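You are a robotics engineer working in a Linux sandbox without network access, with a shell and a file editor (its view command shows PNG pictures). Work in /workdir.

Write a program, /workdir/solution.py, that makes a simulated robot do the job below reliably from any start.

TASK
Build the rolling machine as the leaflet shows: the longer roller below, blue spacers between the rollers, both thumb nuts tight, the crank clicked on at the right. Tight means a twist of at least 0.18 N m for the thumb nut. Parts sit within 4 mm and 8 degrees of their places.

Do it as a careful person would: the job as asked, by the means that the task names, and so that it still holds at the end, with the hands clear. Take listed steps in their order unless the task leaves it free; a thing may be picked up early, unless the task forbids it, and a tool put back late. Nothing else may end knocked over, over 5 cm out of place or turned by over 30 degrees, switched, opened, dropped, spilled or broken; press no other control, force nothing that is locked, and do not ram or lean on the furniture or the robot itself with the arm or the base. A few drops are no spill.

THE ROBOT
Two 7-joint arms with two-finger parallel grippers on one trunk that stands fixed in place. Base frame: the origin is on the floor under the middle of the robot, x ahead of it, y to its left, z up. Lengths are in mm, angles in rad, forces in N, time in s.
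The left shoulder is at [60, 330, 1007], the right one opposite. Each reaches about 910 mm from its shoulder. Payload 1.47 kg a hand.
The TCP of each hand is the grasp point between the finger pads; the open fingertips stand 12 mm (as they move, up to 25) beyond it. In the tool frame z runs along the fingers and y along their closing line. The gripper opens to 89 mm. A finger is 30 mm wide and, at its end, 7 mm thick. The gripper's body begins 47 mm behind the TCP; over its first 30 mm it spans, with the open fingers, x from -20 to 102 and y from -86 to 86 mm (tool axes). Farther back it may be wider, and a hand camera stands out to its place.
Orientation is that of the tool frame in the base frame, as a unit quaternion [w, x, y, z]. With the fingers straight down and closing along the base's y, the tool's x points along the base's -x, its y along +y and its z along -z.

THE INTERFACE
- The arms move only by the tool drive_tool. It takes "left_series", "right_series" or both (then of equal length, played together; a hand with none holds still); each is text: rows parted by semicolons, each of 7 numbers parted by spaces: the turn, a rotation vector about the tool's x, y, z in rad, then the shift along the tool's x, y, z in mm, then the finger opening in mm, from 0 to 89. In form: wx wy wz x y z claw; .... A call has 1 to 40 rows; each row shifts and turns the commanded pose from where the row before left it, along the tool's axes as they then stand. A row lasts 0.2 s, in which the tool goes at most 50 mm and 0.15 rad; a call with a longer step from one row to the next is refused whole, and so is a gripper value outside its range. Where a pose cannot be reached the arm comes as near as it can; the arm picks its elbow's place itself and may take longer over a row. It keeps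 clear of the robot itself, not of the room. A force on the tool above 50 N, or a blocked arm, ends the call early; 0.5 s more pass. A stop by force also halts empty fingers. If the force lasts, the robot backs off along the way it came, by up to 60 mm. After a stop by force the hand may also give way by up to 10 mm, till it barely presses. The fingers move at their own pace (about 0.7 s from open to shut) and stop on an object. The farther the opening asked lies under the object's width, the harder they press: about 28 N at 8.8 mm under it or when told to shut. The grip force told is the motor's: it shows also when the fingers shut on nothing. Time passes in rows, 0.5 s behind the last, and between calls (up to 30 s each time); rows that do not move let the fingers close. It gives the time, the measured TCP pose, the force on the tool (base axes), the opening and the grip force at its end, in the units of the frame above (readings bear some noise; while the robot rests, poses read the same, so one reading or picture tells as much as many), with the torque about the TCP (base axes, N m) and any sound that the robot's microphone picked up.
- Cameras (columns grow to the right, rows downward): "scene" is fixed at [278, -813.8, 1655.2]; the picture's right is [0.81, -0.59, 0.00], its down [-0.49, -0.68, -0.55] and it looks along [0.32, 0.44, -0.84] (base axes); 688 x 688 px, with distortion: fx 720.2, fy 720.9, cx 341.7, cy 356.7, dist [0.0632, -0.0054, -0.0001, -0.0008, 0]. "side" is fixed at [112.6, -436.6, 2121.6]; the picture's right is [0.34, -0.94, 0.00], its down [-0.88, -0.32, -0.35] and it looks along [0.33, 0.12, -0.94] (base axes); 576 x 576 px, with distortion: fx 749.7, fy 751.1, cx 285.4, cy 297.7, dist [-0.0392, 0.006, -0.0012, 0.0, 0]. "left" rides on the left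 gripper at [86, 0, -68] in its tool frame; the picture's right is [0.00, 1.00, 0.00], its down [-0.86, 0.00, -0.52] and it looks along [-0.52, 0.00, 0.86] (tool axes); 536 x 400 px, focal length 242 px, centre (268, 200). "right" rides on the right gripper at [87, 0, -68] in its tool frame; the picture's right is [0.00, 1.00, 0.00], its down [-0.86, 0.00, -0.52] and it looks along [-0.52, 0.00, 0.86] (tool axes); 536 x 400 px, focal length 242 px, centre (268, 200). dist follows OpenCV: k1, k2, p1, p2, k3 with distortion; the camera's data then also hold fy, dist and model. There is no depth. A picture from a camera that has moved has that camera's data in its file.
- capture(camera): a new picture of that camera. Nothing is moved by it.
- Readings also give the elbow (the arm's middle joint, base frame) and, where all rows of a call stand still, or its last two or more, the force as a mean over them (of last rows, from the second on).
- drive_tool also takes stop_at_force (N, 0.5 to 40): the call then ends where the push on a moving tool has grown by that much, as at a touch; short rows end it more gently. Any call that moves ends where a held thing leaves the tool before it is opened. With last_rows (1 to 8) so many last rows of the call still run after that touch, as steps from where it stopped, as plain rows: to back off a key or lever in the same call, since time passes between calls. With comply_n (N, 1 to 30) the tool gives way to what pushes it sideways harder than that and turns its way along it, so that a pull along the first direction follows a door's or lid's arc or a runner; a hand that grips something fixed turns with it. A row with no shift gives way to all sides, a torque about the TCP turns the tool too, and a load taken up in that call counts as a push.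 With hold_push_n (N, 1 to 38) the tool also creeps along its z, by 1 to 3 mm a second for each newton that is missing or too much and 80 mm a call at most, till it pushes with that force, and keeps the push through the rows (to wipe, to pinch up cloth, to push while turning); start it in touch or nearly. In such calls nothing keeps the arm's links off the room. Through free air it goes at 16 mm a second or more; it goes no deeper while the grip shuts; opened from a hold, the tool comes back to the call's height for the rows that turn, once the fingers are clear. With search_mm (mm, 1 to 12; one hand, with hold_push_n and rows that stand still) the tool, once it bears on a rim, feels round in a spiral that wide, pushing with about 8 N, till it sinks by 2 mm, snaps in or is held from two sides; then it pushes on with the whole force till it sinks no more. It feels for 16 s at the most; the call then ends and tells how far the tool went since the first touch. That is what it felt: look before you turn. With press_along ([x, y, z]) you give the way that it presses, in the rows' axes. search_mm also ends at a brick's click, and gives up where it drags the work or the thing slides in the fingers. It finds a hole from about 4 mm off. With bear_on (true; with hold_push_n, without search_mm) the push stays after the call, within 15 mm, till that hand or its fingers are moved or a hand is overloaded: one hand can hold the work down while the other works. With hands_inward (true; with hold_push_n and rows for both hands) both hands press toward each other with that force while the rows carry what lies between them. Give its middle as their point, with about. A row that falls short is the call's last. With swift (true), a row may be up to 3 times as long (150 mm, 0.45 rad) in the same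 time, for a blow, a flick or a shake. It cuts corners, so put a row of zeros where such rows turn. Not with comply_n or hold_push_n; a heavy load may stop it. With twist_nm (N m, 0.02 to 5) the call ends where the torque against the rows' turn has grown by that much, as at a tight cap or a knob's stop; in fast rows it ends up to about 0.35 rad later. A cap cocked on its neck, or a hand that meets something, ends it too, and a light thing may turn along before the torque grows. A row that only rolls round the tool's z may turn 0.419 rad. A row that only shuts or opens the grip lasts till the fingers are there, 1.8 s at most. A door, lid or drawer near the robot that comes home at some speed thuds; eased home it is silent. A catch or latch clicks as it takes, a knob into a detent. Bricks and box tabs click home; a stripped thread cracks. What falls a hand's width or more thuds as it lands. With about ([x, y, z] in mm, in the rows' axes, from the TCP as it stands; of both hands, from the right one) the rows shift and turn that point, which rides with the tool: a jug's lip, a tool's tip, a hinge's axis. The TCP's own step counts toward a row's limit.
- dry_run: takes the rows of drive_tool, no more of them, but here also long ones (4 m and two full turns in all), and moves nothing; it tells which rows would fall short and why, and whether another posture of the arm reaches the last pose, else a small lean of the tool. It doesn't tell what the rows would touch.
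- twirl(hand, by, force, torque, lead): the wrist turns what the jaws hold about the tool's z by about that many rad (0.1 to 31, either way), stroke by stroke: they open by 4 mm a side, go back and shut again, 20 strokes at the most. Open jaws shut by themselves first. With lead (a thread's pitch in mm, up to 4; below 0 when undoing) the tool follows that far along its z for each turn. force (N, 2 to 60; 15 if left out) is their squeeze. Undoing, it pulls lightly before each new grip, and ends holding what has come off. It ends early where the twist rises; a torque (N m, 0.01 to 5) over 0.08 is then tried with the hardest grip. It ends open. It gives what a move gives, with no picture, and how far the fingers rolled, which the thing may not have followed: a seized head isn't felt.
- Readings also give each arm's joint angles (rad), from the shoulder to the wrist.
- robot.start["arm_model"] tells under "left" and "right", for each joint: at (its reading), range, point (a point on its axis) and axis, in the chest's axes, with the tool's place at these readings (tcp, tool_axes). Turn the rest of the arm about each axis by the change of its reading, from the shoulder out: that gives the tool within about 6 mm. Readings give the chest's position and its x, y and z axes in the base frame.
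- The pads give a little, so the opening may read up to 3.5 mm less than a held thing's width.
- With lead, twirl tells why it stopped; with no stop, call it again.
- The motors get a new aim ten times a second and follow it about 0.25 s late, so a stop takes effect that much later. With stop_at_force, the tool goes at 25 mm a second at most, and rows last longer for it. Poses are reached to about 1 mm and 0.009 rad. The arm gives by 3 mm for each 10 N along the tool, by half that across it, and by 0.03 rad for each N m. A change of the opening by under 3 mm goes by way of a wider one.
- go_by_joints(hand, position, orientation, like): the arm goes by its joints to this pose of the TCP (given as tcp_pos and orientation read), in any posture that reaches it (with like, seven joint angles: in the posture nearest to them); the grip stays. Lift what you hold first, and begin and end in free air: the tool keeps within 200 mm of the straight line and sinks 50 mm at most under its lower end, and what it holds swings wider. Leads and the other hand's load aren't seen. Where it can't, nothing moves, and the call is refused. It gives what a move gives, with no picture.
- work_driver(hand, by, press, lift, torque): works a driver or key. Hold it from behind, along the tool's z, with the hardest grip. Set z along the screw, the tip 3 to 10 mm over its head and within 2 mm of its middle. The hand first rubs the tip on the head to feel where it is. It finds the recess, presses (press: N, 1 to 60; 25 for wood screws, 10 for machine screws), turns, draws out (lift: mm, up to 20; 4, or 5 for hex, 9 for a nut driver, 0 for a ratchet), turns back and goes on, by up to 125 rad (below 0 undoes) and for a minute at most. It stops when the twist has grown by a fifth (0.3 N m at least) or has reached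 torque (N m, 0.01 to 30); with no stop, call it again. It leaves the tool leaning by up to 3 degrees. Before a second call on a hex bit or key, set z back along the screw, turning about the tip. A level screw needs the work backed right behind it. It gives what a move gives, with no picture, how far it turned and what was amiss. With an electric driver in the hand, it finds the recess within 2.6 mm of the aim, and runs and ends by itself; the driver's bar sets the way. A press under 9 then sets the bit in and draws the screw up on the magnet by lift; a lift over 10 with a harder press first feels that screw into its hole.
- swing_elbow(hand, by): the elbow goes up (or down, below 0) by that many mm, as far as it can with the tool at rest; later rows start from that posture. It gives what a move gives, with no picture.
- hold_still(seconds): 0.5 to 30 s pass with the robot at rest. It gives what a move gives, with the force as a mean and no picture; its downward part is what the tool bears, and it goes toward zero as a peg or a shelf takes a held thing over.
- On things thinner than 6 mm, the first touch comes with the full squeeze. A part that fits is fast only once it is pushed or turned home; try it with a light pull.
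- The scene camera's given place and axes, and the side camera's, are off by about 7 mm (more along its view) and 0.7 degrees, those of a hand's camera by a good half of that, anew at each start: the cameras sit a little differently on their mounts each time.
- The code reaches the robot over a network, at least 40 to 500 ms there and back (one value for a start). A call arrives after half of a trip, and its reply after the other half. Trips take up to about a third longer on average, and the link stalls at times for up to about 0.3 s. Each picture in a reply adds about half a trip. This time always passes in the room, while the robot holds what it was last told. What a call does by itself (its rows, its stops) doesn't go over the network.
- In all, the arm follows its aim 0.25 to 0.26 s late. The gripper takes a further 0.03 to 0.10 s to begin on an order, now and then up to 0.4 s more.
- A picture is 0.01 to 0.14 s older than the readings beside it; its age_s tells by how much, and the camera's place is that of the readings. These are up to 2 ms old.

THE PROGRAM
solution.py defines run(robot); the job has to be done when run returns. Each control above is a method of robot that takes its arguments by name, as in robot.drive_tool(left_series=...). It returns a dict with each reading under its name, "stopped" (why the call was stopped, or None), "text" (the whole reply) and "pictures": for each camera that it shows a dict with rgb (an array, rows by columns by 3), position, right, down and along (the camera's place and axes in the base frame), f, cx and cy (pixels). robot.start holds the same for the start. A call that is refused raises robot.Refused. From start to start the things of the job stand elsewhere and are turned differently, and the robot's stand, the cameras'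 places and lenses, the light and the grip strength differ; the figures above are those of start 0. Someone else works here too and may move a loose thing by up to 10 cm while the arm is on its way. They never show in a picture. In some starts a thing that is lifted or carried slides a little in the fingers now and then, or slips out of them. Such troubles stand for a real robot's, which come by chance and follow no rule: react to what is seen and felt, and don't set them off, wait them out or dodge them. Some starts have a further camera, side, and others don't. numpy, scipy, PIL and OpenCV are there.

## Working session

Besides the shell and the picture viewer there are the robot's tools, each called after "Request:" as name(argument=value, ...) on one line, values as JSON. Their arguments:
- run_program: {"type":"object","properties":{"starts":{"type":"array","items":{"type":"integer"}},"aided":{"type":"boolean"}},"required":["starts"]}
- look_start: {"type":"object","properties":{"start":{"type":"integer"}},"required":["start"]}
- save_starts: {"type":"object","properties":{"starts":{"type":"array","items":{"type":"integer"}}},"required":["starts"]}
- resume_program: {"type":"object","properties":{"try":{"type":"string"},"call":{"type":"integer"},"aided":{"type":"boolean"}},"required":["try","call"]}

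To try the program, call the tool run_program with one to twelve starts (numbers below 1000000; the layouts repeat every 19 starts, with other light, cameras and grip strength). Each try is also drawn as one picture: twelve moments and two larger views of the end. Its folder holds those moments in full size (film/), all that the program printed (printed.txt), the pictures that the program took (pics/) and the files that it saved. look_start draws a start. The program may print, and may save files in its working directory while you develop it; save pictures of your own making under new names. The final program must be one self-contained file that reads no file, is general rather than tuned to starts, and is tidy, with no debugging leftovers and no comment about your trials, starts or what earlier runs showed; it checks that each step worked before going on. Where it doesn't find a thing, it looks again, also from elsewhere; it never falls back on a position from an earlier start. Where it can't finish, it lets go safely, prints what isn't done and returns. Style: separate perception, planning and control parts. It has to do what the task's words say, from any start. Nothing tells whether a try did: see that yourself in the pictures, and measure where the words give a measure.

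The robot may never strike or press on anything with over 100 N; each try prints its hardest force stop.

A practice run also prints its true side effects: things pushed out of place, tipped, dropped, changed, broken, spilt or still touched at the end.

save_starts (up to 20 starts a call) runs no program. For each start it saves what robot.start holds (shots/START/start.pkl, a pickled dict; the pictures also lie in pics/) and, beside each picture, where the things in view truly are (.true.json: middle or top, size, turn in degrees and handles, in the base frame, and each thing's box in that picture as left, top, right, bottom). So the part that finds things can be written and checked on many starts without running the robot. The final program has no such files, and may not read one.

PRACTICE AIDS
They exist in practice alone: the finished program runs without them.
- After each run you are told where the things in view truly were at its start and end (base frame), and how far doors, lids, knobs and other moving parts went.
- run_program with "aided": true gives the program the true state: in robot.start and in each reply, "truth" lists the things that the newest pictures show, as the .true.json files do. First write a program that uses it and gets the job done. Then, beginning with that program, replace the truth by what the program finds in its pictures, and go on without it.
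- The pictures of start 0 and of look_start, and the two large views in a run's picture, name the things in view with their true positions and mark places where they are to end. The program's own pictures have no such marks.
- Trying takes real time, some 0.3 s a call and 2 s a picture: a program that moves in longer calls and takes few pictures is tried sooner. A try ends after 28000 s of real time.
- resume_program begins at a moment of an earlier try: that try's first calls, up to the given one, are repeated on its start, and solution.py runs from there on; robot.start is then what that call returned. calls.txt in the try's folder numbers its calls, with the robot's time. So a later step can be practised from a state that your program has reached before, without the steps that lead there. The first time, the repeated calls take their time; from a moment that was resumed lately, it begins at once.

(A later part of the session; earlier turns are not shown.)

Request:
run_program(starts=[7,8,9,10,11,12,13,14,15,16,17,18], aided=true)

```text
start 7: the program ran to its end; ended at 380 s after 185 calls; force stops 0; side effects: none; picture: runs/011_start7/film.png
truly, at the start (base frame, mm): drive roller middle [427.0, 15.0, 762.0], turned 164.0 degrees; plain roller middle [497.0, 5.0, 762.0], turned 164.0 degrees; bridge plate middle [573.0, -16.0, 764.0], turned -106.0 degrees; feed plate middle [664.0, -41.0, 768.0], turned -106.0 degrees; gap spacer middle [458.0, -388.0, 747.0], turned -127.0 degrees; pressure block middle [671.0, -408.0, 749.0], turned 71.0 degrees; gap spacer middle [354.0, -466.0, 747.0], turned 26.0 degrees; pressure block middle [538.0, -468.0, 749.0], turned 120.0 degrees; crank middle [600.0, -540.0, 761.0], turned -114.0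 degrees; thumb nut middle [339.0, -554.0, 747.0], turned -68.0 degrees; thumb nut middle [514.0, -418.0, 747.0], turned -114.0 degrees; parts rack middle [556.0, -11.0, 750.0], turned -106.0 degrees; chimney middle [505.0, 198.0, 771.0], turned -90.0 degrees
truly, at the end (base frame, mm): drive roller middle [560.0, -259.0, 810.0], turned -180.0 degrees; plain roller middle [497.0, 5.0, 762.0], turned 164.0 degrees; bridge plate middle [573.0, -16.0, 764.0], turned -106.0 degrees; feed plate middle [665.0, -41.0, 768.0], turned -106.0 degrees; gap spacer middle [458.0, -388.0, 747.0], turned -127.0 degrees; pressure block middle [671.0, -408.0, 749.0], turned 71.0 degrees; gap spacer middle [560.0, -167.0, 825.0], turned 90.0 degrees; pressure block middle [538.0, -468.0, 749.0], turned 120.0 degrees; crank middle [600.0, -540.0, 761.0], turned -114.0 degrees; thumb nut middle [339.0, -554.0, 747.0], turned -68.0 degrees; thumb nut middle [514.0, -418.0, 747.0], turned -114.0 degrees; roof spot middle [360.0, 325.0, 746.0], turned -90.0 degrees; roof spot middle [360.0, 265.0, 746.0], turned -90.0 degrees; roof spot middle [420.0, 325.0, 746.0], turned -90.0 degrees; roof spot middle [420.0, 265.0, 746.0], turned -90.0 degrees; roof spot middle [360.0, 205.0, 746.0], turned -90.0 degrees
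The right spacer: the hand met something.
The right spacer: the hand met something.
The right spacer: the hand met something.
The right spacer: the hand met something.
Stopped: the right spacer can't be fitted.
Not done: right spacer, plain roller, left pressure block, right pressure block, bridge plate, left thumb nut, right thumb nut, feed plate, crank

start 8: the program ran to its end; ended at 875 s after 332 calls; force stops 0; side effects: none; picture: runs/011_start8/film.png
truly, at the start (base frame, mm): drive roller middle [424.0, -29.0, 762.0], turned -176.0 degrees; plain roller middle [493.0, -14.0, 762.0], turned -176.0 degrees; bridge plate middle [572.0, -8.0, 764.0], turned -86.0 degrees; feed plate middle [667.0, 0.0, 768.0], turned -86.0 degrees; gap spacer middle [364.0, -414.0, 747.0], turned -92.0 degrees; pressure block middle [324.0, -454.0, 749.0], turned -120.0 degrees; gap spacer middle [465.0, -521.0, 747.0], turned -126.0 degrees; pressure block middle [550.0, -536.0, 749.0], turned -67.0 degrees; crank middle [640.0, -520.0, 761.0], turned -100.0 degrees; thumb nut middle [375.0, -527.0, 747.0], turned -70.0 degrees; thumb nut middle [567.0, -441.0, 747.0], turned -90.0 degrees; parts rack middle [554.0, -9.0, 750.0], turned -86.0 degrees; chimney middle [505.0, 198.0, 771.0], turned -90.0 degrees; roof spot middle [360.0, 205.0, 746.0], turned -90.0 degrees; roof spot middle [420.0, 205.0, 746.0], turned -90.0 degrees
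truly, at the end (base frame, mm): drive roller middle [561.0, -258.0, 810.0], turned -180.0 degrees; plain roller middle [560.0, -250.0, 840.0], turned -180.0 degrees; bridge plate middle [561.0, -251.0, 871.0], turned -90.0 degrees; feed plate middle [507.0, -251.0, 826.0], turned -90.0 degrees; gap spacer middle [560.0, -167.0, 825.0], turned -90.0 degrees; pressure block middle [560.0, -167.0, 857.0], turned -90.0 degrees; gap spacer middle [560.0, -333.0, 825.0], turned -90.0 degrees; pressure block middle [560.0, -333.0, 857.0], turned -90.0 degrees; crank middle [561.0, -367.0, 789.0], turned 2.0 degrees; thumb nut middle [579.0, -167.0, 882.0], turned -45.0 degrees; thumb nut middle [541.0, -333.0, 882.0], turned -119.0 degrees; roof spot middle [360.0, 325.0, 746.0], turned -90.0 degrees; roof spot middle [360.0, 265.0, 746.0], turned -90.0 degrees; roof spot middle [420.0, 325.0, 746.0], turned -90.0 degrees; roof spot middle [420.0, 265.0, 746.0], turned -90.0 degrees; roof spot middle [360.0, 205.0, 746.0], turned -90.0 degrees
The machine is built.

start 9: the program ran to its end; ended at 876 s after 355 calls; force stops 0; side effects: none; picture: runs/011_start9/film.png
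truly, at the start (base frame, mm): drive roller middle [390.0, 3.0, 762.0], turned -175.0 degrees; plain roller middle [459.0, 18.0, 762.0], turned -175.0 degrees; bridge plate middle [538.0, 25.0, 764.0], turned -85.0 degrees; feed plate middle [633.0, 32.0, 768.0], turned -85.0 degrees; gap spacer middle [342.0, -376.0, 747.0], turned -87.0 degrees; pressure block middle [404.0, -379.0, 749.0], turned 173.0 degrees; gap spacer middle [393.0, -421.0, 747.0], turned -76.0 degrees; pressure block middle [404.0, -154.0, 749.0], turned -112.0 degrees; crank middle [561.0, -448.0, 761.0], turned -112.0 degrees; thumb nut middle [421.0, -472.0, 747.0], turned -78.0 degrees; thumb nut middle [455.0, -568.0, 747.0], turned -3.0 degrees; parts rack middle [521.0, 23.0, 750.0], turned -85.0 degrees; chimney middle [505.0, 198.0, 771.0], turned -90.0 degrees
truly, at the end (base frame, mm): drive roller middle [560.0, -258.0, 810.0], turned 180.0 degrees; plain roller middle [560.0, -250.0, 840.0], turned 180.0 degrees; bridge plate middle [561.0, -251.0, 871.0], turned -90.0 degrees; feed plate middle [508.0, -250.0, 826.0], turned -90.0 degrees; gap spacer middle [560.0, -167.0, 825.0], turned -90.0 degrees; pressure block middle [560.0, -333.0, 857.0], turned -90.0 degrees; gap spacer middle [560.0, -333.0, 825.0], turned -90.0 degrees; pressure block middle [560.0, -167.0, 857.0], turned 90.0 degrees; crank middle [560.0, -367.0, 789.0], turned 1.0 degrees; thumb nut middle [541.0, -333.0, 882.0], turned 83.0 degrees; thumb nut middle [579.0, -167.0, 882.0], turned 21.0 degrees; roof spot middle [360.0, 325.0, 746.0], turned -90.0 degrees; roof spot middle [360.0, 265.0, 746.0], turned -90.0 degrees; roof spot middle [420.0, 325.0, 746.0], turned -90.0 degrees; roof spot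 middle [420.0, 265.0, 746.0], turned -90.0 degrees; roof spot middle [360.0, 205.0, 746.0], turned -90.0 degrees
The machine is built.

start 10: the program ran to its end; ended at 456 s after 201 calls; force stops 0; side effects: roller spacer0 on the floor; picture: runs/011_start10/film.png
truly, at the start (base frame, mm): drive roller middle [363.0, -144.0, 762.0], turned -172.0 degrees; plain roller middle [431.0, -124.0, 762.0], turned -172.0 degrees; bridge plate middle [509.0, -113.0, 764.0], turned -82.0 degrees; feed plate middle [603.0, -100.0, 768.0], turned -82.0 degrees; gap spacer middle [383.0, -487.0, 747.0], turned -63.0 degrees; pressure block middle [351.0, -300.0, 749.0], turned -158.0 degrees; gap spacer middle [465.0, -652.0, 747.0], turned -112.0 degrees; pressure block middle [422.0, -287.0, 749.0], turned -71.0 degrees; crank middle [734.0, -583.0, 761.0], turned -16.0 degrees; thumb nut middle [469.0, -597.0, 747.0], turned -87.0 degrees; thumb nut middle [479.0, -529.0, 747.0], turned -94.0 degrees; parts rack middle [492.0, -116.0, 750.0], turned -82.0 degrees; chimney middle [505.0, 98.0, 771.0], turned -90.0 degrees; roof spot middle [420.0, 105.0, 746.0], turned -90.0 degrees; window panel middle [515.0, 129.0, 767.0], turned -90.0 degrees; picket fence middle [585.0, 116.0, 772.0], turned -90.0 degrees
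truly, at the end (base frame, mm): drive roller middle [560.0, -361.0, 810.0], turned -180.0 degrees; plain roller middle [431.0, -124.0, 762.0], turned -172.0 degrees; bridge plate middle [509.0, -113.0, 764.0], turned -82.0 degrees; feed plate middle [603.0, -100.0, 768.0], turned -82.0 degrees; gap spacer middle [260.0, -304.0, 7.0], turned 114.0 degrees; pressure block middle [351.0, -300.0, 749.0], turned -158.0 degrees; gap spacer middle [560.0, -267.0, 825.0], turned -90.0 degrees; pressure block middle [422.0, -287.0, 749.0], turned -71.0 degrees; crank middle [734.0, -583.0, 761.0], turned -16.0 degrees; thumb nut middle [469.0, -597.0, 747.0], turned -87.0 degrees; thumb nut middle [479.0, -529.0, 747.0], turned -94.0 degrees; roof spot middle [360.0, 225.0, 746.0], turned -90.0 degrees; roof spot middle [420.0, 225.0, 746.0], turned -90.0 degrees; door panel middle [515.0, 229.0, 776.0], turned -90.0 degrees; roof spot middle [360.0, 165.0, 746.0], turned -90.0 degrees; roof spot middle [420.0, 165.0, 746.0], turned -90.0 degrees
The left spacer: it slipped out of the fingers.
The left spacer: it slipped out of the fingers.
The right spacer: none is found that can be taken.
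The right spacer: none is found that can be taken.
The right spacer: none is found that can be taken.
The right spacer: none is found that can be taken.
Stopped: the right spacer can't be fitted.
Not done: right spacer, plain roller, left pressure block, right pressure block, bridge plate, left thumb nut, right thumb nut, feed plate, crank

start 11: the program ran to its end; ended at 870 s after 354 calls; force stops 0; side effects: none; picture: runs/011_start11/film.png
truly, at the start (base frame, mm): drive roller middle [371.0, -117.0, 762.0], turned -171.0 degrees; plain roller middle [439.0, -97.0, 762.0], turned -171.0 degrees; bridge plate middle [517.0, -84.0, 764.0], turned -81.0 degrees; feed plate middle [611.0, -70.0, 768.0], turned -81.0 degrees; gap spacer middle [402.0, -410.0, 747.0], turned -54.0 degrees; pressure block middle [573.0, -463.0, 749.0], turned -115.0 degrees; gap spacer middle [307.0, -444.0, 747.0], turned -114.0 degrees; pressure block middle [291.0, -239.0, 749.0], turned -175.0 degrees; crank middle [512.0, -523.0, 761.0], turned -83.0 degrees; thumb nut middle [383.0, -515.0, 747.0], turned -41.0 degrees; thumb nut middle [510.0, -630.0, 747.0], turned 153.0 degrees; parts rack middle [500.0, -87.0, 750.0], turned -81.0 degrees; chimney middle [455.0, 148.0, 771.0], turned -90.0 degrees; roof spot middle [370.0, 155.0, 746.0], turned -90.0 degrees; window panel middle [465.0, 179.0, 767.0], turned -90.0 degrees; roof spot middle [310.0, 155.0, 746.0], turned -90.0 degrees
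truly, at the end (base frame, mm): drive roller middle [510.0, -308.0, 810.0], turned 180.0 degrees; plain roller middle [511.0, -300.0, 840.0], turned -180.0 degrees; bridge plate middle [510.0, -301.0, 871.0], turned -90.0 degrees; feed plate middle [456.0, -299.0, 826.0], turned -90.0 degrees; gap spacer middle [510.0, -217.0, 825.0], turned 90.0 degrees; pressure block middle [510.0, -217.0, 856.0], turned -90.0 degrees; gap spacer middle [510.0, -383.0, 825.0], turned -90.0 degrees; pressure block middle [510.0, -383.0, 856.0], turned 90.0 degrees; crank middle [510.0, -417.0, 789.0], turned 0.0 degrees; thumb nut middle [491.0, -383.0, 882.0], turned -41.0 degrees; thumb nut middle [529.0, -217.0, 882.0], turned 152.0 degrees; door panel middle [465.0, 279.0, 776.0], turned -90.0 degrees; roof spot middle [310.0, 275.0, 746.0], turned -90.0 degrees; roof spot middle [370.0, 275.0, 746.0], turned -90.0 degrees; roof spot middle [310.0, 215.0, 746.0], turned -90.0 degrees; roof spot middle [370.0, 215.0, 746.0], turned -90.0 degrees
The machine is built.

start 12: the program ran to its end; ended at 912 s after 362 calls; force stops 0; side effects: none; picture: runs/011_start12/film.png
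truly, at the start (base frame, mm): drive roller middle [460.0, -108.0, 762.0], turned 180.0 degrees; plain roller middle [531.0, -99.0, 762.0], turned 180.0 degrees; bridge plate middle [610.0, -100.0, 764.0], turned -90.0 degrees; feed plate middle [705.0, -100.0, 768.0], turned -90.0 degrees; gap spacer middle [408.0, -463.0, 747.0], turned -95.0 degrees; pressure block middle [390.0, -319.0, 749.0], turned -146.0 degrees; gap spacer middle [429.0, -510.0, 747.0], turned -99.0 degrees; pressure block middle [726.0, -252.0, 749.0], turned -67.0 degrees; crank middle [688.0, -555.0, 761.0], turned -72.0 degrees; thumb nut middle [387.0, -635.0, 747.0], turned -18.0 degrees; thumb nut middle [509.0, -632.0, 747.0], turned -98.0 degrees; chimney middle [505.0, 148.0, 771.0], turned -90.0 degrees; window panel middle [515.0, 179.0, 767.0], turned -90.0 degrees; picket fence middle [585.0, 166.0, 772.0], turned -90.0 degrees; roof spot middle [420.0, 155.0, 746.0], turned -90.0 degrees; parts rack middle [592.0, -99.0, 750.0], turned -90.0 degrees
truly, at the end (base frame, mm): drive roller middle [560.0, -308.0, 810.0], turned 180.0 degrees; plain roller middle [561.0, -299.0, 840.0], turned 180.0 degrees; bridge plate middle [561.0, -299.0, 871.0], turned -90.0 degrees; feed plate middle [507.0, -300.0, 826.0], turned -90.0 degrees; gap spacer middle [560.0, -217.0, 825.0], turned -90.0 degrees; pressure block middle [560.0, -383.0, 856.0], turned -90.0 degrees; gap spacer middle [560.0, -383.0, 825.0], turned -90.0 degrees; pressure block middle [560.0, -217.0, 856.0], turned 90.0 degrees; crank middle [559.0, -417.0, 789.0], turned 179.0 degrees; thumb nut middle [579.0, -217.0, 882.0], turned -16.0 degrees; thumb nut middle [541.0, -383.0, 882.0], turned -100.0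 degrees; roof spot middle [360.0, 275.0, 746.0], turned -90.0 degrees; roof spot middle [360.0, 215.0, 746.0], turned -90.0 degrees; roof spot middle [420.0, 275.0, 746.0], turned -90.0 degrees; door panel middle [515.0, 279.0, 776.0], turned -90.0 degrees; roof spot middle [420.0, 215.0, 746.0], turned -90.0 degrees
The machine is built.

start 13: the program ran to its end; ended at 913 s after 357 calls; force stops 0; side effects: none; picture: runs/011_start13/film.png
truly, at the start (base frame, mm): drive roller middle [427.0, 28.0, 762.0], turned 159.0 degrees; plain roller middle [496.0, 12.0, 762.0], turned 159.0 degrees; bridge plate middle [570.0, -16.0, 764.0], turned -111.0 degrees; feed plate middle [658.0, -50.0, 768.0], turned -111.0 degrees; gap spacer middle [453.0, -390.0, 747.0], turned -68.0 degrees; pressure block middle [725.0, -462.0, 749.0], turned 92.0 degrees; gap spacer middle [405.0, -379.0, 747.0], turned -134.0 degrees; pressure block middle [439.0, -275.0, 749.0], turned -177.0 degrees; crank middle [643.0, -477.0, 761.0], turned -58.0 degrees; thumb nut middle [354.0, -579.0, 747.0], turned -116.0 degrees; thumb nut middle [438.0, -513.0, 747.0], turned 82.0 degrees
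truly, at the end (base frame, mm): drive roller middle [560.0, -258.0, 810.0], turned 180.0 degrees; plain roller middle [561.0, -249.0, 840.0], turned -180.0 degrees; bridge plate middle [560.0, -251.0, 871.0], turned -90.0 degrees; feed plate middle [508.0, -251.0, 826.0], turned -90.0 degrees; gap spacer middle [560.0, -333.0, 825.0], turned 90.0 degrees; pressure block middle [560.0, -167.0, 856.0], turned 90.0 degrees; gap spacer middle [560.0, -167.0, 825.0], turned -90.0 degrees; pressure block middle [560.0, -333.0, 856.0], turned 90.0 degrees; crank middle [559.0, -367.0, 789.0], turned 180.0 degrees; thumb nut middle [579.0, -167.0, 882.0], turned -86.0 degrees; thumb nut middle [541.0, -333.0, 882.0], turned 82.0 degrees; roof spot middle [360.0, 325.0, 746.0], turned -90.0 degrees; roof spot middle [360.0, 265.0, 746.0], turned -90.0 degrees; roof spot middle [420.0, 325.0, 746.0], turned -90.0 degrees; roof spot middle [420.0, 265.0, 746.0], turned -90.0 degrees; roof spot middle [360.0, 205.0, 746.0], turned -90.0 degrees
The machine is built.

start 14: the program ran to its end; ended at 1014 s after 374 calls; force stops 0; side effects: none; picture: runs/011_start14/film.png
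truly, at the start (base frame, mm): drive roller middle [486.0, -83.0, 762.0], turned 173.0 degrees; plain roller middle [556.0, -83.0, 762.0], turned 173.0 degrees; bridge plate middle [635.0, -93.0, 764.0], turned -97.0 degrees; feed plate middle [729.0, -105.0, 768.0], turned -97.0 degrees; gap spacer middle [520.0, -440.0, 747.0], turned -9.0 degrees; pressure block middle [699.0, -354.0, 749.0], turned -162.0 degrees; gap spacer middle [459.0, -574.0, 747.0], turned -126.0 degrees; pressure block middle [516.0, -370.0, 749.0], turned 178.0 degrees; crank middle [690.0, -454.0, 761.0], turned -83.0 degrees; thumb nut middle [475.0, -497.0, 747.0], turned -111.0 degrees; thumb nut middle [552.0, -532.0, 747.0], turned 30.0 degrees; roof spot middle [410.0, 155.0, 746.0], turned -90.0 degrees; chimney middle [555.0, 148.0, 771.0], turned -90.0 degrees; roof spot middle [470.0, 155.0, 746.0], turned -90.0 degrees; roof spot middle [410.0, 215.0, 746.0], turned -90.0 degrees; window panel middle [565.0, 179.0, 767.0], turned -90.0 degrees
truly, at the end (base frame, mm): drive roller middle [610.0, -308.0, 810.0], turned 180.0 degrees; plain roller middle [610.0, -299.0, 840.0], turned 180.0 degrees; bridge plate middle [611.0, -301.0, 871.0], turned -90.0 degrees; feed plate middle [558.0, -299.0, 826.0], turned -90.0 degrees; gap spacer middle [610.0, -383.0, 825.0], turned 90.0 degrees; pressure block middle [610.0, -383.0, 857.0], turned -90.0 degrees; gap spacer middle [610.0, -217.0, 825.0], turned -90.0 degrees; pressure block middle [610.0, -217.0, 857.0], turned 90.0 degrees; crank middle [610.0, -417.0, 789.0], turned 1.0 degrees; thumb nut middle [591.0, -383.0, 882.0], turned -106.0 degrees; thumb nut middle [629.0, -217.0, 882.0], turned 29.0 degrees; roof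 spot middle [410.0, 275.0, 746.0], turned -90.0 degrees; roof spot middle [410.0, 215.0, 746.0], turned -90.0 degrees; roof spot middle [470.0, 275.0, 746.0], turned -90.0 degrees; roof spot middle [470.0, 215.0, 746.0], turned -90.0 degrees; roof spot middle [410.0, 155.0, 746.0], turned -90.0 degrees
The machine is built.

start 15: the program ran to its end; ended at 1341 s after 572 calls; force stops 0; side effects: none; picture: runs/011_start15/film.png
truly, at the start (base frame, mm): drive roller middle [426.0, -85.0, 762.0], turned -161.0 degrees; plain roller middle [489.0, -54.0, 762.0], turned -161.0 degrees; bridge plate middle [564.0, -28.0, 764.0], turned -71.0 degrees; feed plate middle [654.0, 2.0, 768.0], turned -71.0 degrees; gap spacer middle [392.0, -417.0, 747.0], turned -93.0 degrees; pressure block middle [515.0, -367.0, 749.0], turned -52.0 degrees; gap spacer middle [459.0, -567.0, 747.0], turned -128.0 degrees; pressure block middle [544.0, -502.0, 749.0], turned -140.0 degrees; crank middle [619.0, -507.0, 761.0], turned -87.0 degrees; thumb nut middle [491.0, -446.0, 747.0], turned -76.0 degrees; thumb nut middle [605.0, -584.0, 747.0], turned -167.0 degrees; parts rack middle [547.0, -34.0, 750.0], turned -71.0 degrees; roof spot middle [410.0, 205.0, 746.0], turned -90.0 degrees; chimney middle [555.0, 198.0, 771.0], turned -90.0 degrees; roof spot middle [470.0, 205.0, 746.0], turned -90.0 degrees
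truly, at the end (base frame, mm): drive roller middle [611.0, -259.0, 810.0], turned 180.0 degrees; plain roller middle [610.0, -251.0, 844.0], turned -160.0 degrees; bridge plate middle [610.0, -249.0, 875.0], turned -90.0 degrees; feed plate middle [655.0, 2.0, 768.0], turned -71.0 degrees; gap spacer middle [609.0, -336.0, 830.0], turned -94.0 degrees; pressure block middle [610.0, -167.0, 857.0], turned 90.0 degrees; gap spacer middle [610.0, -167.0, 825.0], turned -90.0 degrees; pressure block middle [610.0, -333.0, 866.0], turned -90.0 degrees; crank middle [615.0, -513.0, 761.0], turned -83.0 degrees; thumb nut middle [629.0, -167.0, 882.0], turned -6.0 degrees; thumb nut middle [591.0, -333.0, 890.0], turned -175.0 degrees; roof spot middle [410.0, 325.0, 746.0], turned -90.0 degrees; roof spot middle [410.0, 265.0, 746.0], turned -90.0 degrees; roof spot middle [410.0, 205.0, 746.0], turned -90.0 degrees; roof spot middle [470.0, 325.0, 746.0], turned -90.0 degrees; roof spot middle [470.0, 265.0, 746.0], turned -90.0 degrees
The left spacer: the hand met something.
The right pressure block: it doesn't go in.
The right pressure block: none is found that can be taken.
The right pressure block: it doesn't go in.
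The right thumb nut: it doesn't get tight.
The right thumb nut: none is found that can be taken.
The right thumb nut: none is found that can be taken.
The right thumb nut: the fingers missed it.
Stopped: the right thumb nut can't be fitted.
Not done: right thumb nut, feed plate, crank

start 16: the program ran to its end; ended at 405 s after 223 calls; force stops 0; side effects: none; picture: runs/011_start16/film.png
truly, at the start (base frame, mm): drive roller middle [372.0, -47.0, 762.0], turned 173.0 degrees; plain roller middle [443.0, -46.0, 762.0], turned 173.0 degrees; bridge plate middle [522.0, -56.0, 764.0], turned -97.0 degrees; feed plate middle [616.0, -67.0, 768.0], turned -97.0 degrees; gap spacer middle [377.0, -381.0, 747.0], turned -26.0 degrees; pressure block middle [341.0, -321.0, 749.0], turned 171.0 degrees; gap spacer middle [449.0, -415.0, 747.0], turned -71.0 degrees; pressure block middle [425.0, -485.0, 749.0], turned -7.0 degrees; crank middle [553.0, -428.0, 761.0], turned -88.0 degrees; thumb nut middle [335.0, -557.0, 747.0], turned -86.0 degrees; thumb nut middle [382.0, -443.0, 747.0], turned -67.0 degrees; parts rack middle [504.0, -54.0, 750.0], turned -97.0 degrees; chimney middle [455.0, 198.0, 771.0], turned -90.0 degrees; roof spot middle [370.0, 205.0, 746.0], turned -90.0 degrees; roof spot middle [310.0, 205.0, 746.0], turned -90.0 degrees; window panel middle [465.0, 229.0, 767.0], turned -90.0 degrees
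truly, at the end (base frame, mm): drive roller middle [511.0, -258.0, 810.0], turned 180.0 degrees; plain roller middle [444.0, -46.0, 762.0], turned 173.0 degrees; bridge plate middle [522.0, -56.0, 764.0], turned -97.0 degrees; feed plate middle [617.0, -67.0, 768.0], turned -97.0 degrees; gap spacer middle [388.0, -264.0, 747.0], turned 56.0 degrees; pressure block middle [341.0, -321.0, 749.0], turned 171.0 degrees; gap spacer middle [470.0, -95.0, 755.0], turned -21.0 degrees; pressure block middle [425.0, -485.0, 749.0], turned -7.0 degrees; crank middle [553.0, -428.0, 761.0], turned -88.0 degrees; thumb nut middle [335.0, -557.0, 747.0], turned -86.0 degrees; thumb nut middle [382.0, -443.0, 747.0], turned -67.0 degrees; door panel middle [465.0, 329.0, 776.0], turned -90.0 degrees; roof spot middle [310.0, 325.0, 746.0], turned -90.0 degrees; roof spot middle [310.0, 265.0, 746.0], turned -90.0 degrees; roof spot middle [370.0, 325.0, 746.0], turned -90.0 degrees; roof spot middle [370.0, 265.0, 746.0], turned -90.0 degrees
The left spacer: it slipped out of the fingers.
The left spacer: it isn't seen in its place.
The left spacer: it doesn't go in.
The left spacer: it slipped out of the fingers.
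Stopped: the left spacer can't be fitted.
Not done: left spacer, right spacer, plain roller, left pressure block, right pressure block, bridge plate, left thumb nut, right thumb nut, feed plate, crank

start 17: the program ran to its end; ended at 520 s after 256 calls; force stops 0; side effects: none; picture: runs/011_start17/film.png
truly, at the start (base frame, mm): drive roller middle [411.0, -63.0, 762.0], turned 170.0 degrees; plain roller middle [482.0, -65.0, 762.0], turned 170.0 degrees; bridge plate middle [560.0, -78.0, 764.0], turned -100.0 degrees; feed plate middle [653.0, -94.0, 768.0], turned -100.0 degrees; gap spacer middle [476.0, -397.0, 747.0], turned -5.0 degrees; pressure block middle [407.0, -356.0, 749.0], turned -142.0 degrees; gap spacer middle [541.0, -502.0, 747.0], turned -53.0 degrees; pressure block middle [711.0, -240.0, 749.0], turned -141.0 degrees; crank middle [739.0, -508.0, 761.0], turned -90.0 degrees; thumb nut middle [538.0, -551.0, 747.0], turned -20.0 degrees; thumb nut middle [427.0, -581.0, 747.0], turned -119.0 degrees; parts rack middle [542.0, -75.0, 750.0], turned -100.0 degrees; roof spot middle [410.0, 155.0, 746.0], turned -90.0 degrees; chimney middle [555.0, 148.0, 771.0], turned -90.0 degrees; roof spot middle [470.0, 155.0, 746.0], turned -90.0 degrees; window panel middle [565.0, 179.0, 767.0], turned -90.0 degrees
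truly, at the end (base frame, mm): drive roller middle [610.0, -309.0, 810.0], turned -180.0 degrees; plain roller middle [610.0, -300.0, 840.0], turned 180.0 degrees; bridge plate middle [562.0, -79.0, 764.0], turned -100.0 degrees; feed plate middle [655.0, -95.0, 768.0], turned -100.0 degrees; gap spacer middle [610.0, -218.0, 825.0], turned 90.0 degrees; pressure block middle [610.0, -217.0, 857.0], turned -90.0 degrees; gap spacer middle [610.0, -383.0, 825.0], turned -91.0 degrees; pressure block middle [649.0, -329.0, 757.0], turned -109.0 degrees; crank middle [739.0, -508.0, 761.0], turned -90.0 degrees; thumb nut middle [538.0, -551.0, 747.0], turned -20.0 degrees; thumb nut middle [427.0, -581.0, 747.0], turned -119.0 degrees; roof spot middle [410.0, 275.0, 746.0], turned -90.0 degrees; roof spot middle [410.0, 215.0, 746.0], turned -90.0 degrees; roof spot middle [470.0, 275.0, 746.0], turned -90.0 degrees; roof spot middle [470.0, 215.0, 746.0], turned -90.0 degrees; roof spot middle [410.0, 155.0, 746.0], turned -90.0 degrees
The right spacer: it isn't where it was.
The right pressure block: it slipped out of the fingers.
The right pressure block: none is found that can be taken.
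The right pressure block: none is found that can be taken.
The right pressure block: none is found that can be taken.
Stopped: the right pressure block can't be fitted.
Not done: right pressure block, bridge plate, left thumb nut, right thumb nut, feed plate, crank

start 18: the program ran to its end; ended at 1263 s after 498 calls; force stops 0; side effects: none; picture: runs/011_start18/film.png
truly, at the start (base frame, mm): drive roller middle [430.0, -16.0, 762.0], turned 164.0 degrees; plain roller middle [500.0, -26.0, 762.0], turned 164.0 degrees; bridge plate middle [576.0, -47.0, 764.0], turned -106.0 degrees; feed plate middle [668.0, -72.0, 768.0], turned -106.0 degrees; gap spacer middle [358.0, -319.0, 747.0], turned -125.0 degrees; pressure block middle [699.0, -563.0, 749.0], turned -5.0 degrees; gap spacer middle [438.0, -376.0, 747.0], turned -41.0 degrees; pressure block middle [607.0, -504.0, 749.0], turned 71.0 degrees; crank middle [639.0, -432.0, 761.0], turned -162.0 degrees; thumb nut middle [410.0, -464.0, 747.0], turned -83.0 degrees; thumb nut middle [502.0, -527.0, 747.0], turned -54.0 degrees; parts rack middle [559.0, -42.0, 750.0], turned -106.0 degrees; chimney middle [505.0, 198.0, 771.0], turned -90.0 degrees; roof spot middle [420.0, 205.0, 746.0], turned -90.0 degrees; roof spot middle [360.0, 205.0, 746.0], turned -90.0 degrees; window panel middle [515.0, 229.0, 767.0], turned -90.0 degrees
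truly, at the end (base frame, mm): drive roller middle [560.0, -258.0, 810.0], turned -180.0 degrees; plain roller middle [560.0, -249.0, 839.0], turned 176.0 degrees; bridge plate middle [560.0, -251.0, 871.0], turned -90.0 degrees; feed plate middle [507.0, -250.0, 826.0], turned -90.0 degrees; gap spacer middle [686.0, -396.0, 747.0], turned 123.0 degrees; pressure block middle [560.0, -167.0, 856.0], turned 90.0 degrees; gap spacer middle [560.0, -167.0, 825.0], turned 90.0 degrees; pressure block middle [560.0, -333.0, 854.0], turned 90.0 degrees; crank middle [561.0, -367.0, 789.0], turned 2.0 degrees; thumb nut middle [579.0, -167.0, 882.0], turned 34.0 degrees; thumb nut middle [541.0, -333.0, 882.0], turned -56.0 degrees; roof spot middle [360.0, 325.0, 746.0], turned -90.0 degrees; roof spot middle [360.0, 265.0, 746.0], turned -90.0 degrees; roof spot middle [420.0, 325.0, 746.0], turned -90.0 degrees; roof spot middle [420.0, 265.0, 746.0], turned -90.0 degrees; roof spot middle [360.0, 205.0, 746.0], turned -90.0 degrees
The plain roller: it doesn't go in.
The plain roller: it doesn't go in.
The machine is built.
```

```bash
cd /workdir && cat > dev/lg.sh <<'E'
#!/bin/sh
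# lg.sh run from to : condensed log between call numbers
awk -v a=$2 -v b=$3 '{ if (match($0,/#[0-9]+ /)) n=substr($0,RSTART+1,RLENGTH-2)+0 } n>=a && n<=b {print}' /workdir/runs/$1/log.txt | sed -E "s/drive_tool //; s/\{'stop_at_force': ([0-9.]+)\}/f\1/; s/ M \([^)]*\)//; s/ q \[[^]]*\]//; s/\(right hand\): the force on the tool changed by as much as was asked;.*/TOUCH/; s/([0-9]\.[0-9])0/\1/g; s/^ +//" | cut -c1-200
E
chmod +x dev/lg.sh
for s in 7 10 15 16 17 18; do echo "== $s"; awk '{ if (match($0,/#[0-9]+ /)) n=substr($0,RSTART+1,RLENGTH-2)+0 } /STEP|MISHAP|presence|moving/ {print n, $0}' runs/011_start$s/log.txt | cut -c1-110 | tr '\n' ';' | sed 's/  */ /g'; echo; done
```

```text
== 7
31 STEP (drive roller 0);56 presence drive roller -1 0.95;56 STEP (spacer 1);83 presence spacer 1 0.91;83 STEP (spacer -1);90 MISHAP spacer -1 the hand met something;114 MISHAP spacer -1 the hand met something;142 MISHAP spacer -1 the hand met something;166 MISHAP spacer -1 the hand met something;
== 10
31 STEP (drive roller 0);55 presence drive roller -1 0.97;55 STEP (spacer 1);68 MISHAP spacer 1 it slipped out of the fingers;97 MISHAP spacer 1 it slipped out of the fingers;139 presence spacer 1 0.94;139 STEP (spacer -1);139 MISHAP spacer -1 none is found that can be taken;154 MISHAP spacer -1 none is found that can be taken;169 MISHAP spacer -1 none is found that can be taken;184 MISHAP spacer -1 none is found that can be taken;
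== 15
31 STEP (drive roller 0);56 presence drive roller -1 0.93;56 STEP (spacer 1);82 MISHAP spacer 1 the hand met something;134 presence spacer 1 0.90;134 STEP (spacer -1);161 presence spacer -1 0.78;161 STEP (plain roller 0);196 presence plain roller -1 0.89;196 STEP (pressure block 1);220 presence pressure block 1 0.94;220 STEP (pressure block -1);262 MISHAP pressure block -1 it doesn't go in;287 MISHAP pressure block -1 none is found that can be taken;342 MISHAP pressure block -1 it doesn't go in;402 presence pressure block -1 0.66;402 STEP (bridge plate 0);437 presence bridge plate -1 0.91;437 STEP (thumb nut 1);468 presence thumb nut 1 0.87;468 STEP (thumb nut -1);497 MISHAP thumb nut -1 it doesn't get tight;514 MISHAP thumb nut -1 none is found that can be taken;529 MISHAP thumb nut -1 none is found that can be taken;554 MISHAP thumb nut -1 the fingers missed it;
== 16
31 STEP (drive roller 0);56 presence drive roller -1 0.96;56 STEP (spacer 1);69 MISHAP spacer 1 it slipped out of the fingers;107 presence spacer 1 0.00;107 MISHAP spacer 1 it isn't seen in its place;163 MISHAP spacer 1 it doesn't go in;202 MISHAP spacer 1 it slipped out of the fingers;
== 17
31 STEP (drive roller 0);55 presence drive roller -1 0.96;55 STEP (spacer 1);82 presence spacer 1 0.92;82 STEP (spacer -1);86 MISHAP spacer -1 it isn't where it was;133 presence spacer -1 0.90;133 STEP (plain roller 0);156 presence plain roller -1 0.96;156 STEP (pressure block 1);183 presence pressure block 1 0.90;183 STEP (pressure block -1);194 MISHAP pressure block -1 it slipped out of the fingers;209 MISHAP pressure block -1 none is found that can be taken;224 MISHAP pressure block -1 none is found that can be taken;239 MISHAP pressure block -1 none is found that can be taken;
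== 18
31 STEP (drive roller 0);56 presence drive roller -1 0.96;56 STEP (spacer 1);83 presence spacer 1 0.89;83 STEP (spacer -1);108 presence spacer -1 0.95;108 STEP (plain roller 0);146 MISHAP plain roller 0 it doesn't go in;211 MISHAP plain roller 0 it doesn't go in;271 presence plain roller -1 0.98;271 STEP (pressure block 1);298 presence pressure block 1 0.89;298 STEP (pressure block -1);325 presence pressure block -1 0.70;325 STEP (bridge plate 0);350 presence bridge plate -1 0.96;350 STEP (thumb nut 1);381 presence thumb nut 1 0.88;381 STEP (thumb nut -1);410 presence thumb nut -1 0.86;410 STEP (feed plate 0);437 presence feed plate 1 0.97;439 presence feed plate -1 0.97;439 STEP (crank 0);439 moving <[ 0. 0. 28.] [180. 0. 0.]> <[ 538.8 -500.8 740.3] [ 0. 0. -30.]>;496 presence crank -1 0.82;
```

```bash
cd /workdir && echo ==7; dev/lg.sh 011_start7 84 91; echo ==10; dev/lg.sh 011_start10 56 70; dev/lg.sh 011_start10 86 98; echo ==16; dev/lg.sh 011_start16 57 70; dev/lg.sh 011_start16 86 107
```

```text
==7
#84 17  t 161.5 (457.4 -388.9 842.5) F (0.2 0.6 -0.2) w 29.7 0.1  
#85 SHOT 23
seen spacer 1.0 0.89 <[-0.5 -0.2 -0. ] [ 0.   0.  -0.4]>
SHOW 8
#86 5 f8.0 t 164.2 (461.1 -388.9 801.2) F (0.2 0.2 -0.3) w 29.7 0.0  
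#87 SHOT 24
seen spacer 0.99 0.88 <[-0.1  0.1 -0. ] [0.  0.  0.1]>
SHOW 9
#88 1 f8.0 t 165.6 (458.9 -389.8 795.2) F (0.8 -0.8 -0.3) w 29.7 0.0  
#89 1 f8.0 t 166.5 (459.8 -389.4 795.0) F (0.4 -0.3 0.3) w 29.7 0.1  
#90 3 f5 t 168.2 (460.7 -388.9 777.8) F (-0.9 -0.1 1.3) w 29.7 0.1 stopped in row 3 TOUCH
MISHAP spacer -1 the hand met something
#91 1  t 169.3 (459.8 -388.7 778.3) F (0.1 -1.5 1.5) w 20.5 0.1  
==10
#56 9  t 125.3 (382.6 -488.5 841.4) F (0.3 0.7 -0.4) w 29.8 0.1  
#57 SHOT 19
seen spacer 0.98 0.89 <[-0.1 -0.7 -0. ] [ 0.   0.  -0.5]>
SHOW 4
#58 4 f8.0 t 128.2 (382.3 -488.5 800.4) F (0.1 0.6 0.3) w 29.8 0.1  
#59 SHOT 20
seen spacer 1.0 0.91 <[ 0.2  0.3 -0.1] [ 0.   0.  -0.3]>
SHOW 5
#60 1 f8.0 t 129.7 (382.4 -488.3 796.3) F (-0.1 0.1 0.7) w 29.8 0.0  
#61 1 f8.0 t 130.6 (382.3 -488.4 795.2) F (-0.4 0.2 -0.4) w 29.8 0.1  
#62 3 f5 t 132.3 (382.2 -488.4 772.8) F (-0.4 -0.1 0.2) w 29.8 0.2  
#63 1 f8.0 t 133.2 (382.0 -488.5 771.9) F (0.4 -0.5 -0.7) w 29.8 0.1  
#64 1 f8.0 t 134.1 (382.9 -488.4 770.8) F (0.3 0.1 -0.7) w 29.8 0.0  
#65 1  t 135.2 (382.9 -488.3 770.8) F (0.3 -0.3 1.2) w 14.3 28.4  
gripped 14.3 <[ 0.3  0.1 -0.6] [-0.1 -0.   0.1]>
#66 3 f12 t 137.0 (382.5 -488.0 796.1) F (0.9 -0.1 0.3) w 14.3 27.8  
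#67 4 f8.0 t 139.3 (382.6 -487.6 834.0) F (0.1 0.8 -1.0) w 14.3 28.2  
#68 21  t 144.5 (556.8 -268.2 935.8) F (-1.0 0.0 -0.2) w 0.0 22.9 stopped in row 21 (right hand): the held thing left the tool; the commanded pose is now the measured one {'heard': 'thud, thud, thud',
MISHAP spacer 1 it slipped out of the fingers
#69 1  t 145.7 (556.7 -268.2 936.7) F (0.1 -0.5 -0.9) w 20.2 0.1  
#70 13  t 149.1 (499.1 -640.8 952.8) F (-0.4 0.4 -0.8) w 88.6 0.1  
#86 7  t 178.7 (579.7 -349.0 965.0) F (-0.4 -0.2 -0.2) w 88.6 0.1  
#87 SHOT 27
survey ((spacer <[ 464.9 -652.2  740.1] [  0.    0.  158.1]> 0.89) (pressure block <[ 351.1 -300.6  740.3] [  0.    0.  110.7]> 0.81) (pressure block <[ 420.8 -288.3  740. ] [ 0.   0.  20.4]> 0.74) (b
#88 10  t 201.9 (464.8 -650.9 842.9) F (0.2 0.7 -0.1) w 29.5 0.1  
#89 SHOT 28
seen spacer 0.93 0.9 <[-0.3  0.3 -0. ] [0.  0.  0.3]>
SHOW 6
#90 5 f8.0 t 204.9 (464.2 -652.5 802.1) F (-0.7 0.0 0.3) w 29.5 0.1  
#91 SHOT 29
seen spacer 0.96 0.91 <[-0.   0.4 -0.1] [ 0.   0.  -0.5]>
SHOW 7
#92 1 f8.0 t 206.4 (465.2 -653.8 795.3) F (1.0 -0.6 -0.2) w 29.5 0.1  
#93 1 f8.0 t 207.4 (465.1 -652.9 794.9) F (0.2 -0.1 -1.0) w 29.5 0.0  
#94 3 f5 t 209.0 (464.4 -653.4 772.5) F (0.5 0.9 -0.2) w 29.5 0.1  
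#95 1 f8.0 t 209.9 (465.2 -652.9 771.4) F (-0.8 0.0 -0.1) w 29.5 0.1  
#96 1  t 211.1 (465.2 -653.0 771.5) F (-0.3 -0.8 -0.6) w 14.1 27.8  
gripped 14.1 <[-0.3  0.   0.1] [ 0.1 -0.   0. ]>
#97 3 f12 t 212.8 (464.8 -653.0 795.8) F (0.2 0.2 -1.0) w 0.0 22.6  
MISHAP spacer 1 it slipped out of the fingers
#98 1  t 214.1 (464.8 -653.1 795.9) F (0.0 -0.7 -0.2) w 19.9 0.1  
==16
#57 5  t 114.9 (378.4 -382.7 840.8) F (0.5 0.4 -0.6) w 30.8 0.0  
#58 SHOT 19
seen spacer 1.0 0.86 <[-0.3 -0.3 -0. ] [0.  0.  0.5]>
SHOW 4
#59 4 f8.0 t 117.3 (377.7 -381.4 801.5) F (0.5 -0.2 0.5) w 30.8 0.0  
#60 SHOT 20
seen spacer 1.0 0.88 <[-0.  -0.2 -0.2] [0.  0.  0.4]>
SHOW 5
#61 1 f8.0 t 118.5 (377.3 -382.0 795.4) F (0.3 0.1 0.1) w 30.8 0.0  
#62 1 f8.0 t 119.2 (377.2 -382.1 795.4) F (0.1 0.2 -0.5) w 30.8 0.0  
#63 3 f5 t 120.7 (378.9 -381.0 772.9) F (0.6 -0.1 -0.1) w 30.8 0.0  
#64 1 f8.0 t 121.5 (379.0 -382.2 771.8) F (-0.2 0.2 0.0) w 30.8 0.1  
#65 1 f8.0 t 122.3 (377.8 -381.1 770.8) F (-0.1 0.0 0.4) w 30.8 0.2  
#66 1  t 123.3 (378.1 -381.3 770.8) F (0.3 0.0 -0.3) w 14.1 21.6  
gripped 14.1 <[ 0.4 -0.1 -0.4] [-0.  -0.2 -0. ]>
#67 3 f12 t 124.8 (377.9 -380.9 796.1) F (2.0 -0.3 -0.4) w 14.1 21.9  
#68 4 f8.0 t 127.0 (377.9 -380.0 834.2) F (-0.6 -0.5 0.6) w 14.1 22.0  
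#69 16  t 131.1 (510.5 -166.9 934.3) F (0.4 -0.2 -0.6) w 0.0 16.1 stopped in row 16 (right hand): the held thing left the tool; the commanded pose is now the measured one {'heard': 'thud', 'stopped in
MISHAP spacer 1 it slipped out of the fingers
#70 1  t 132.0 (510.3 -167.0 934.3) F (-0.6 0.8 0.1) w 20.0 0.1  
#86 SHOT 28
seen spacer 1.0 0.92 <[-0.1 -0.4 -0.1] [0.  0.  0.2]>
SHOW 6
#87 4 f8.0 t 172.6 (450.6 -416.2 801.8) F (0.5 0.2 -0.1) w 30.5 0.0  
#88 SHOT 29
seen spacer 0.99 0.91 <[ 0.  -0.1 -0.2] [0.  0.  0.1]>
SHOW 7
#89 1 f8.0 t 173.7 (451.5 -414.6 794.7) F (-0.2 -0.3 -0.1) w 30.5 0.1  
#90 1 f8.0 t 174.5 (450.8 -415.1 794.0) F (-0.4 0.3 -0.2) w 30.5 0.1  
#91 3 f5 t 175.9 (449.7 -416.0 771.1) F (0.5 1.0 -0.5) w 30.5 0.2  
#92 1 f8.0 t 176.7 (449.7 -415.1 770.7) F (0.7 -0.7 0.2) w 30.5 0.2  
#93 1  t 177.8 (449.5 -415.1 770.7) F (-0.1 0.3 0.2) w 14.1 21.6  
gripped 14.1 <[0.4 0.2 0.3] [-0.2  0.2 -0. ]>
#94 3 f12 t 179.4 (450.9 -415.1 795.2) F (0.0 -0.6 -0.8) w 14.1 22.4  
#95 4 f8.0 t 181.6 (449.9 -413.9 834.8) F (0.1 0.5 -0.9) w 14.1 21.9  
#96 11  t 184.3 (511.9 -166.4 936.1) F (-0.6 -0.5 -0.7) w 14.1 21.6  
#97 2 f8.0 t 185.5 (509.2 -166.9 921.0) F (0.0 -0.5 0.7) w 14.1 22.2  
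#98 SHOT 30
in hand 22 0.82 <[-0.2 -0.3  0.2] [ 0.   0.2 -0.2]> 1.0 <[-2.6 -0.2  2.5] [ 0.1 -0.  -0.2]>
frame 0.92 381 <[-0.1 -0.5 -0.2] [ 0.  0. -0.]>
SHOW 8
#99 3 f8.0 t 187.3 (512.9 -166.8 901.1) F (0.3 -0.1 0.5) w 14.1 22.1  
above <[-0.  -0.3 -0. ] [ 0.  -0.2  0. ]>
#100 6 f10 t 189.0 (512.5 -167.1 896.7) F (-3.5 -1.1 5.2) w 14.1 22.0  
pushed 4.39 of 7.5
#101 1  t 190.7 (512.3 -167.2 896.5) F (-0.9 0.0 -0.4) w 20.0 0.1  
#102 1  t 191.7 (511.4 -166.8 896.4) F (-2.7 -0.4 1.3) w 0.2 16.8  
#103 1  t 192.8 (512.6 -166.8 896.5) F (-0.8 -0.3 -0.3) w 20.0 0.0  
#104 1 f15 t 193.6 (514.1 -167.4 897.8) F (0.0 -0.6 0.6) w 20.0 0.0  
#105 3 f15 t 195.2 (511.4 -167.9 922.9) F (0.1 0.2 0.4) w 20.0 0.0  
#106 13  t 198.4 (511.5 -114.9 899.3) F (-0.3 -0.2 0.3) w 89.0 0.1  
#107 SHOT 31
presence spacer 1 0.0
SHOW 9
MISHAP spacer 1 it isn't seen in its place
```

```bash
cd /workdir && for s in 7 8 9 10 11 12 13 14 15 16 17 18; do echo "== $s"; awk '/STEP/{k=$2" "$3} /in hand/{sub(/ +in hand/,""); gsub(/ +/," "); print k, $0} /slipped/{print "   SLIP",k}' runs/011_start$s/log.txt | python3 -c "
import sys,re
for l in sys.stdin:
    if 'SLIP' in l: print(l.rstrip()); continue
    m=re.match(r'\((.*?) (\d+) ([\d.]+) <\[(.*?)\] \[(.*?)\]> ([\d.]+) <\[(.*?)\] \[(.*?)\]>',l.replace('(spacer 1)','(spacer').replace('(spacer -1)','(spacer').replace('(crank 0)','(crank'))
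    a=[float(x) for x in m[4].split()]; b=[float(x) for x in m[7].split()]
    if max(map(abs,a))>1.5 or float(m[6])>float(m[3])+.1 or float(m[3])<.6: print('  ',l.rstrip())
"; done; grep -h "left the tool" runs/011_start1[067]/log.txt | cut -c150-700
```

```text
== 7
== 8
   (crank 0)  126 0.45 <[1.1 1.6 0.3] [-0. 2.5 -1.6]> 0.58 <[5.7 1.1 0.3] [ 0.2 14.5 -1.1]>
== 9
   (crank 0)  90 0.59 <[ 1.5 -1.7 -2.1] [ 0.4 -0.4 -0.5]> 0.73 <[ 2.3 -1.5 -2.8] [ 0.4 -0.1 -0.6]>
   (crank 0)  113 0.50 <[0.6 0.3 0.5] [0.2 1. 1.3]> 0.72 <[6.1 0.5 0.5] [-0.8 14.3 1.6]>
== 10
   SLIP (spacer 1)
   SLIP (spacer 1)
== 11
   (spacer 1)  26 0.85 <[0.3 0. 0.6] [-0.1 0.5 0.2]> 1.00 <[-1.3 -0. 2. ] [-0.1 -0.6 0.2]>
   (crank 0)  94 0.69 <[ 2. -0.8 -1.6] [0. 0.3 0.2]> 0.73 <[ 2.1 -0.8 -1.8] [0.1 0.4 0.2]>
   (crank 0)  122 0.59 <[ 2.4 1. -2.6] [-0.3 4.5 0.3]> 0.75 <[ 4.6 1. -3.8] [-0.6 9.4 0.4]>
== 12
   (crank 0)  93 0.69 <[ 0.5 -0.3 -1.7] [-0.2 -0.1 0.3]> 0.76 <[ 1. -0.3 -2.1] [0. 0.6 0.3]>
   (crank 0)  120 0.41 <[1.7 0.8 0.1] [0.7 0.6 0.1]> 0.62 <[6.6 1.2 0.6] [-0.4 15.2 0.3]>
== 13
   (plain roller  208 0.77 <[ 1.7 -1.1 -1.5] [-0.1 0.3 0.1]> 0.77 <[ 1.9 -1.1 -2. ] [-0. -0.2 0.1]>
   (feed plate  245 0.95 <[ 1.7 -1.9 0. ] [ 1.1 -0.6 0.5]> 0.95 <[ 1.7 -1.9 -0.1] [ 1.1 -0.4 0.5]>
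   (crank 0)  86 0.78 <[ 1.9 -0.2 -2. ] [ 0.6 0.7 -0.6]> 0.82 <[ 2.4 -0.2 -2.5] [ 0.5 0.8 -0.5]>
   (crank 0)  111 0.51 <[0.4 1.3 0.9] [1.4 0.1 0.4]> 0.68 <[7. 1.8 0.9] [-0.3 16.9 0.2]>
== 14
   (pressure block  22 0.82 <[-1.7 0.8 -0.3] [ 0.1 0.4 -0. ]> 0.95 <[-2.5 0.7 0.5] [0.1 0.5 0. ]>
   (crank 0)  107 0.22 <[ 0.1 -0.9 -0.3] [-0.1 -0.5 -0.5]> 0.56 <[-1.4 -3.6 1.3] [-1. -3.2 -3.1]>
   (crank 0)  105 0.40 <[1.4 0.5 0.4] [0.4 0.1 0.4]> 0.62 <[8. 1.3 0.1] [-0.5 17. 0.5]>
== 15
   (spacer 1)  27 0.78 <[-0.3 0.7 0.5] [ 0.1 0.4 -0.2]> 0.90 <[-3.7 0.9 3.7] [ 0.1 -1.1 0.1]>
   (spacer 1)  38 0.42 <[-1.1 0.3 -0.3] [ 0.1 0.4 -0. ]> 0.77 <[-2.2 0.1 7.6] [ 0. 30.3 -0. ]>
   (spacer 1)  25 0.76 <[-0.1 1. 0.6] [0. 0.4 0.1]> 0.97 <[-2.5 1.1 2.8] [ 0. -2.2 0.4]>
   (spacer -1)  29 0.69 <[0.4 0.9 0.8] [0.1 0.2 0.1]> 0.97 <[-2.9 1.1 3.7] [ 0.2 -1.8 0.4]>
   (plain roller  233 0.74 <[ 1.6 1.3 -1.1] [0. 0.1 0.1]> 0.74 <[ 1.7 1.3 -1.5] [ 0.1 -0.2 0.1]>
== 16
   SLIP (spacer 1)
   (spacer 1)  22 0.82 <[-0.2 -0.3 0.2] [ 0. 0.2 -0.2]> 1.00 <[-2.6 -0.2 2.5] [ 0.1 -0. -0.2]>
   (spacer 1)  23 0.43 <[-1.1 0.6 -0.5] [0. 0.2 0.1]> 0.43 <[-1.4 0.4 0.1] [0. 2.6 0. ]>
   (spacer 1)  22 0.41 <[-0.1 -0.1 0.2] [-0. 0.1 -0. ]> 0.48 <[-1.3 -0.5 1.9] [-0. 5.1 -0.1]>
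   (spacer 1)  22 0.41 <[-0.1 -0.1 0.1] [ 0. 0.1 -0. ]> 0.43 <[-0.4 -0.3 0.8] [ 0. 2.6 -0.1]>
   (spacer 1)  22 0.41 <[-0.4 -0.3 -0.2] [ 0. 0.1 -0.1]> 0.43 <[-0.2 -0.2 -0.4] [ 0. 0.9 -0. ]>
   SLIP (spacer 1)
== 17
   SLIP (pressure block
== 18
   (spacer 1)  25 0.80 <[-1.8 0.3 -0.2] [-0.2 0.7 0.4]> 0.96 <[-4. 0.2 1.8] [-0.1 0.3 0.3]>
   (spacer -1)  26 0.81 <[-1. 0.6 -0. ] [ 0.2 0.6 -0.1]> 1.00 <[-2.9 0.6 1.6] [ 0.1 -0.5 -0.1]>
   (plain roller  239 0.43 <[-2.1 1.4 4.4] [ 0.1 0.5 -0.1]> 0.47 <[-3. 2. 10.3] [ 0.3 1.9 -0.3]>
   (plain roller  237 0.46 <[-1.7 0.7 4.2] [ 0.2 1.1 -0.6]> 0.50 <[-2.1 1.2 9.4] [ 0.3 2.6 -0.8]>
   (plain roller  249 0.74 <[ 1.2 -0.5 -1.8] [-0.2 0.8 0.1]> 0.74 <[ 1.2 -0.5 -1.9] [-0.1 0.8 0.1]>
   (pressure block  25 0.92 <[-1.9 0.2 -0.4] [ 0.1 0.3 -0. ]> 0.96 <[-2.7 0.2 0.2] [ 0. -1.2 0. ]>
   (crank 0)  91 0.76 <[-0.9 0.7 -1.9] [ 0.3 -1.7 0. ]> 0.77 <[-0.6 0.6 -2.1] [ 0.3 -1.2 0.1]>
   (crank 0)  118 0.38 <[ 2. 1.1 -0.8] [-0.7 2.3 -0.7]> 0.72 <[ 6.3 0.9 -0.7] [ 0.1 13.6 -0.7]>
1] stopped in row 21 (right hand): the held thing left the tool; the commanded pose is now the measured one {'heard': 'thud, thud, thud', 'stopped in row 21 (right hand)': 'the held thing left the tool; the commanded pose is now the measured one'}
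] stopped in row 16 (right hand): the held thing left the tool; the commanded pose is now the measured one {'heard': 'thud', 'stopped in row 16 (right hand)': 'the held thing left the tool; the commanded pose is now the measured one'}
 stopped in row 8 (right hand): the held thing left the tool; the commanded pose is now the measured one {'stopped in row 8 (right hand)': 'the held thing left the tool; the commanded pose is now the measured one'}
2] stopped in row 7 (right hand): the held thing left the tool; the commanded pose is now the measured one {'heard': 'thud', 'stopped in row 7 (right hand)': 'the held thing left the tool; the commanded pose is now the measured one'}
```

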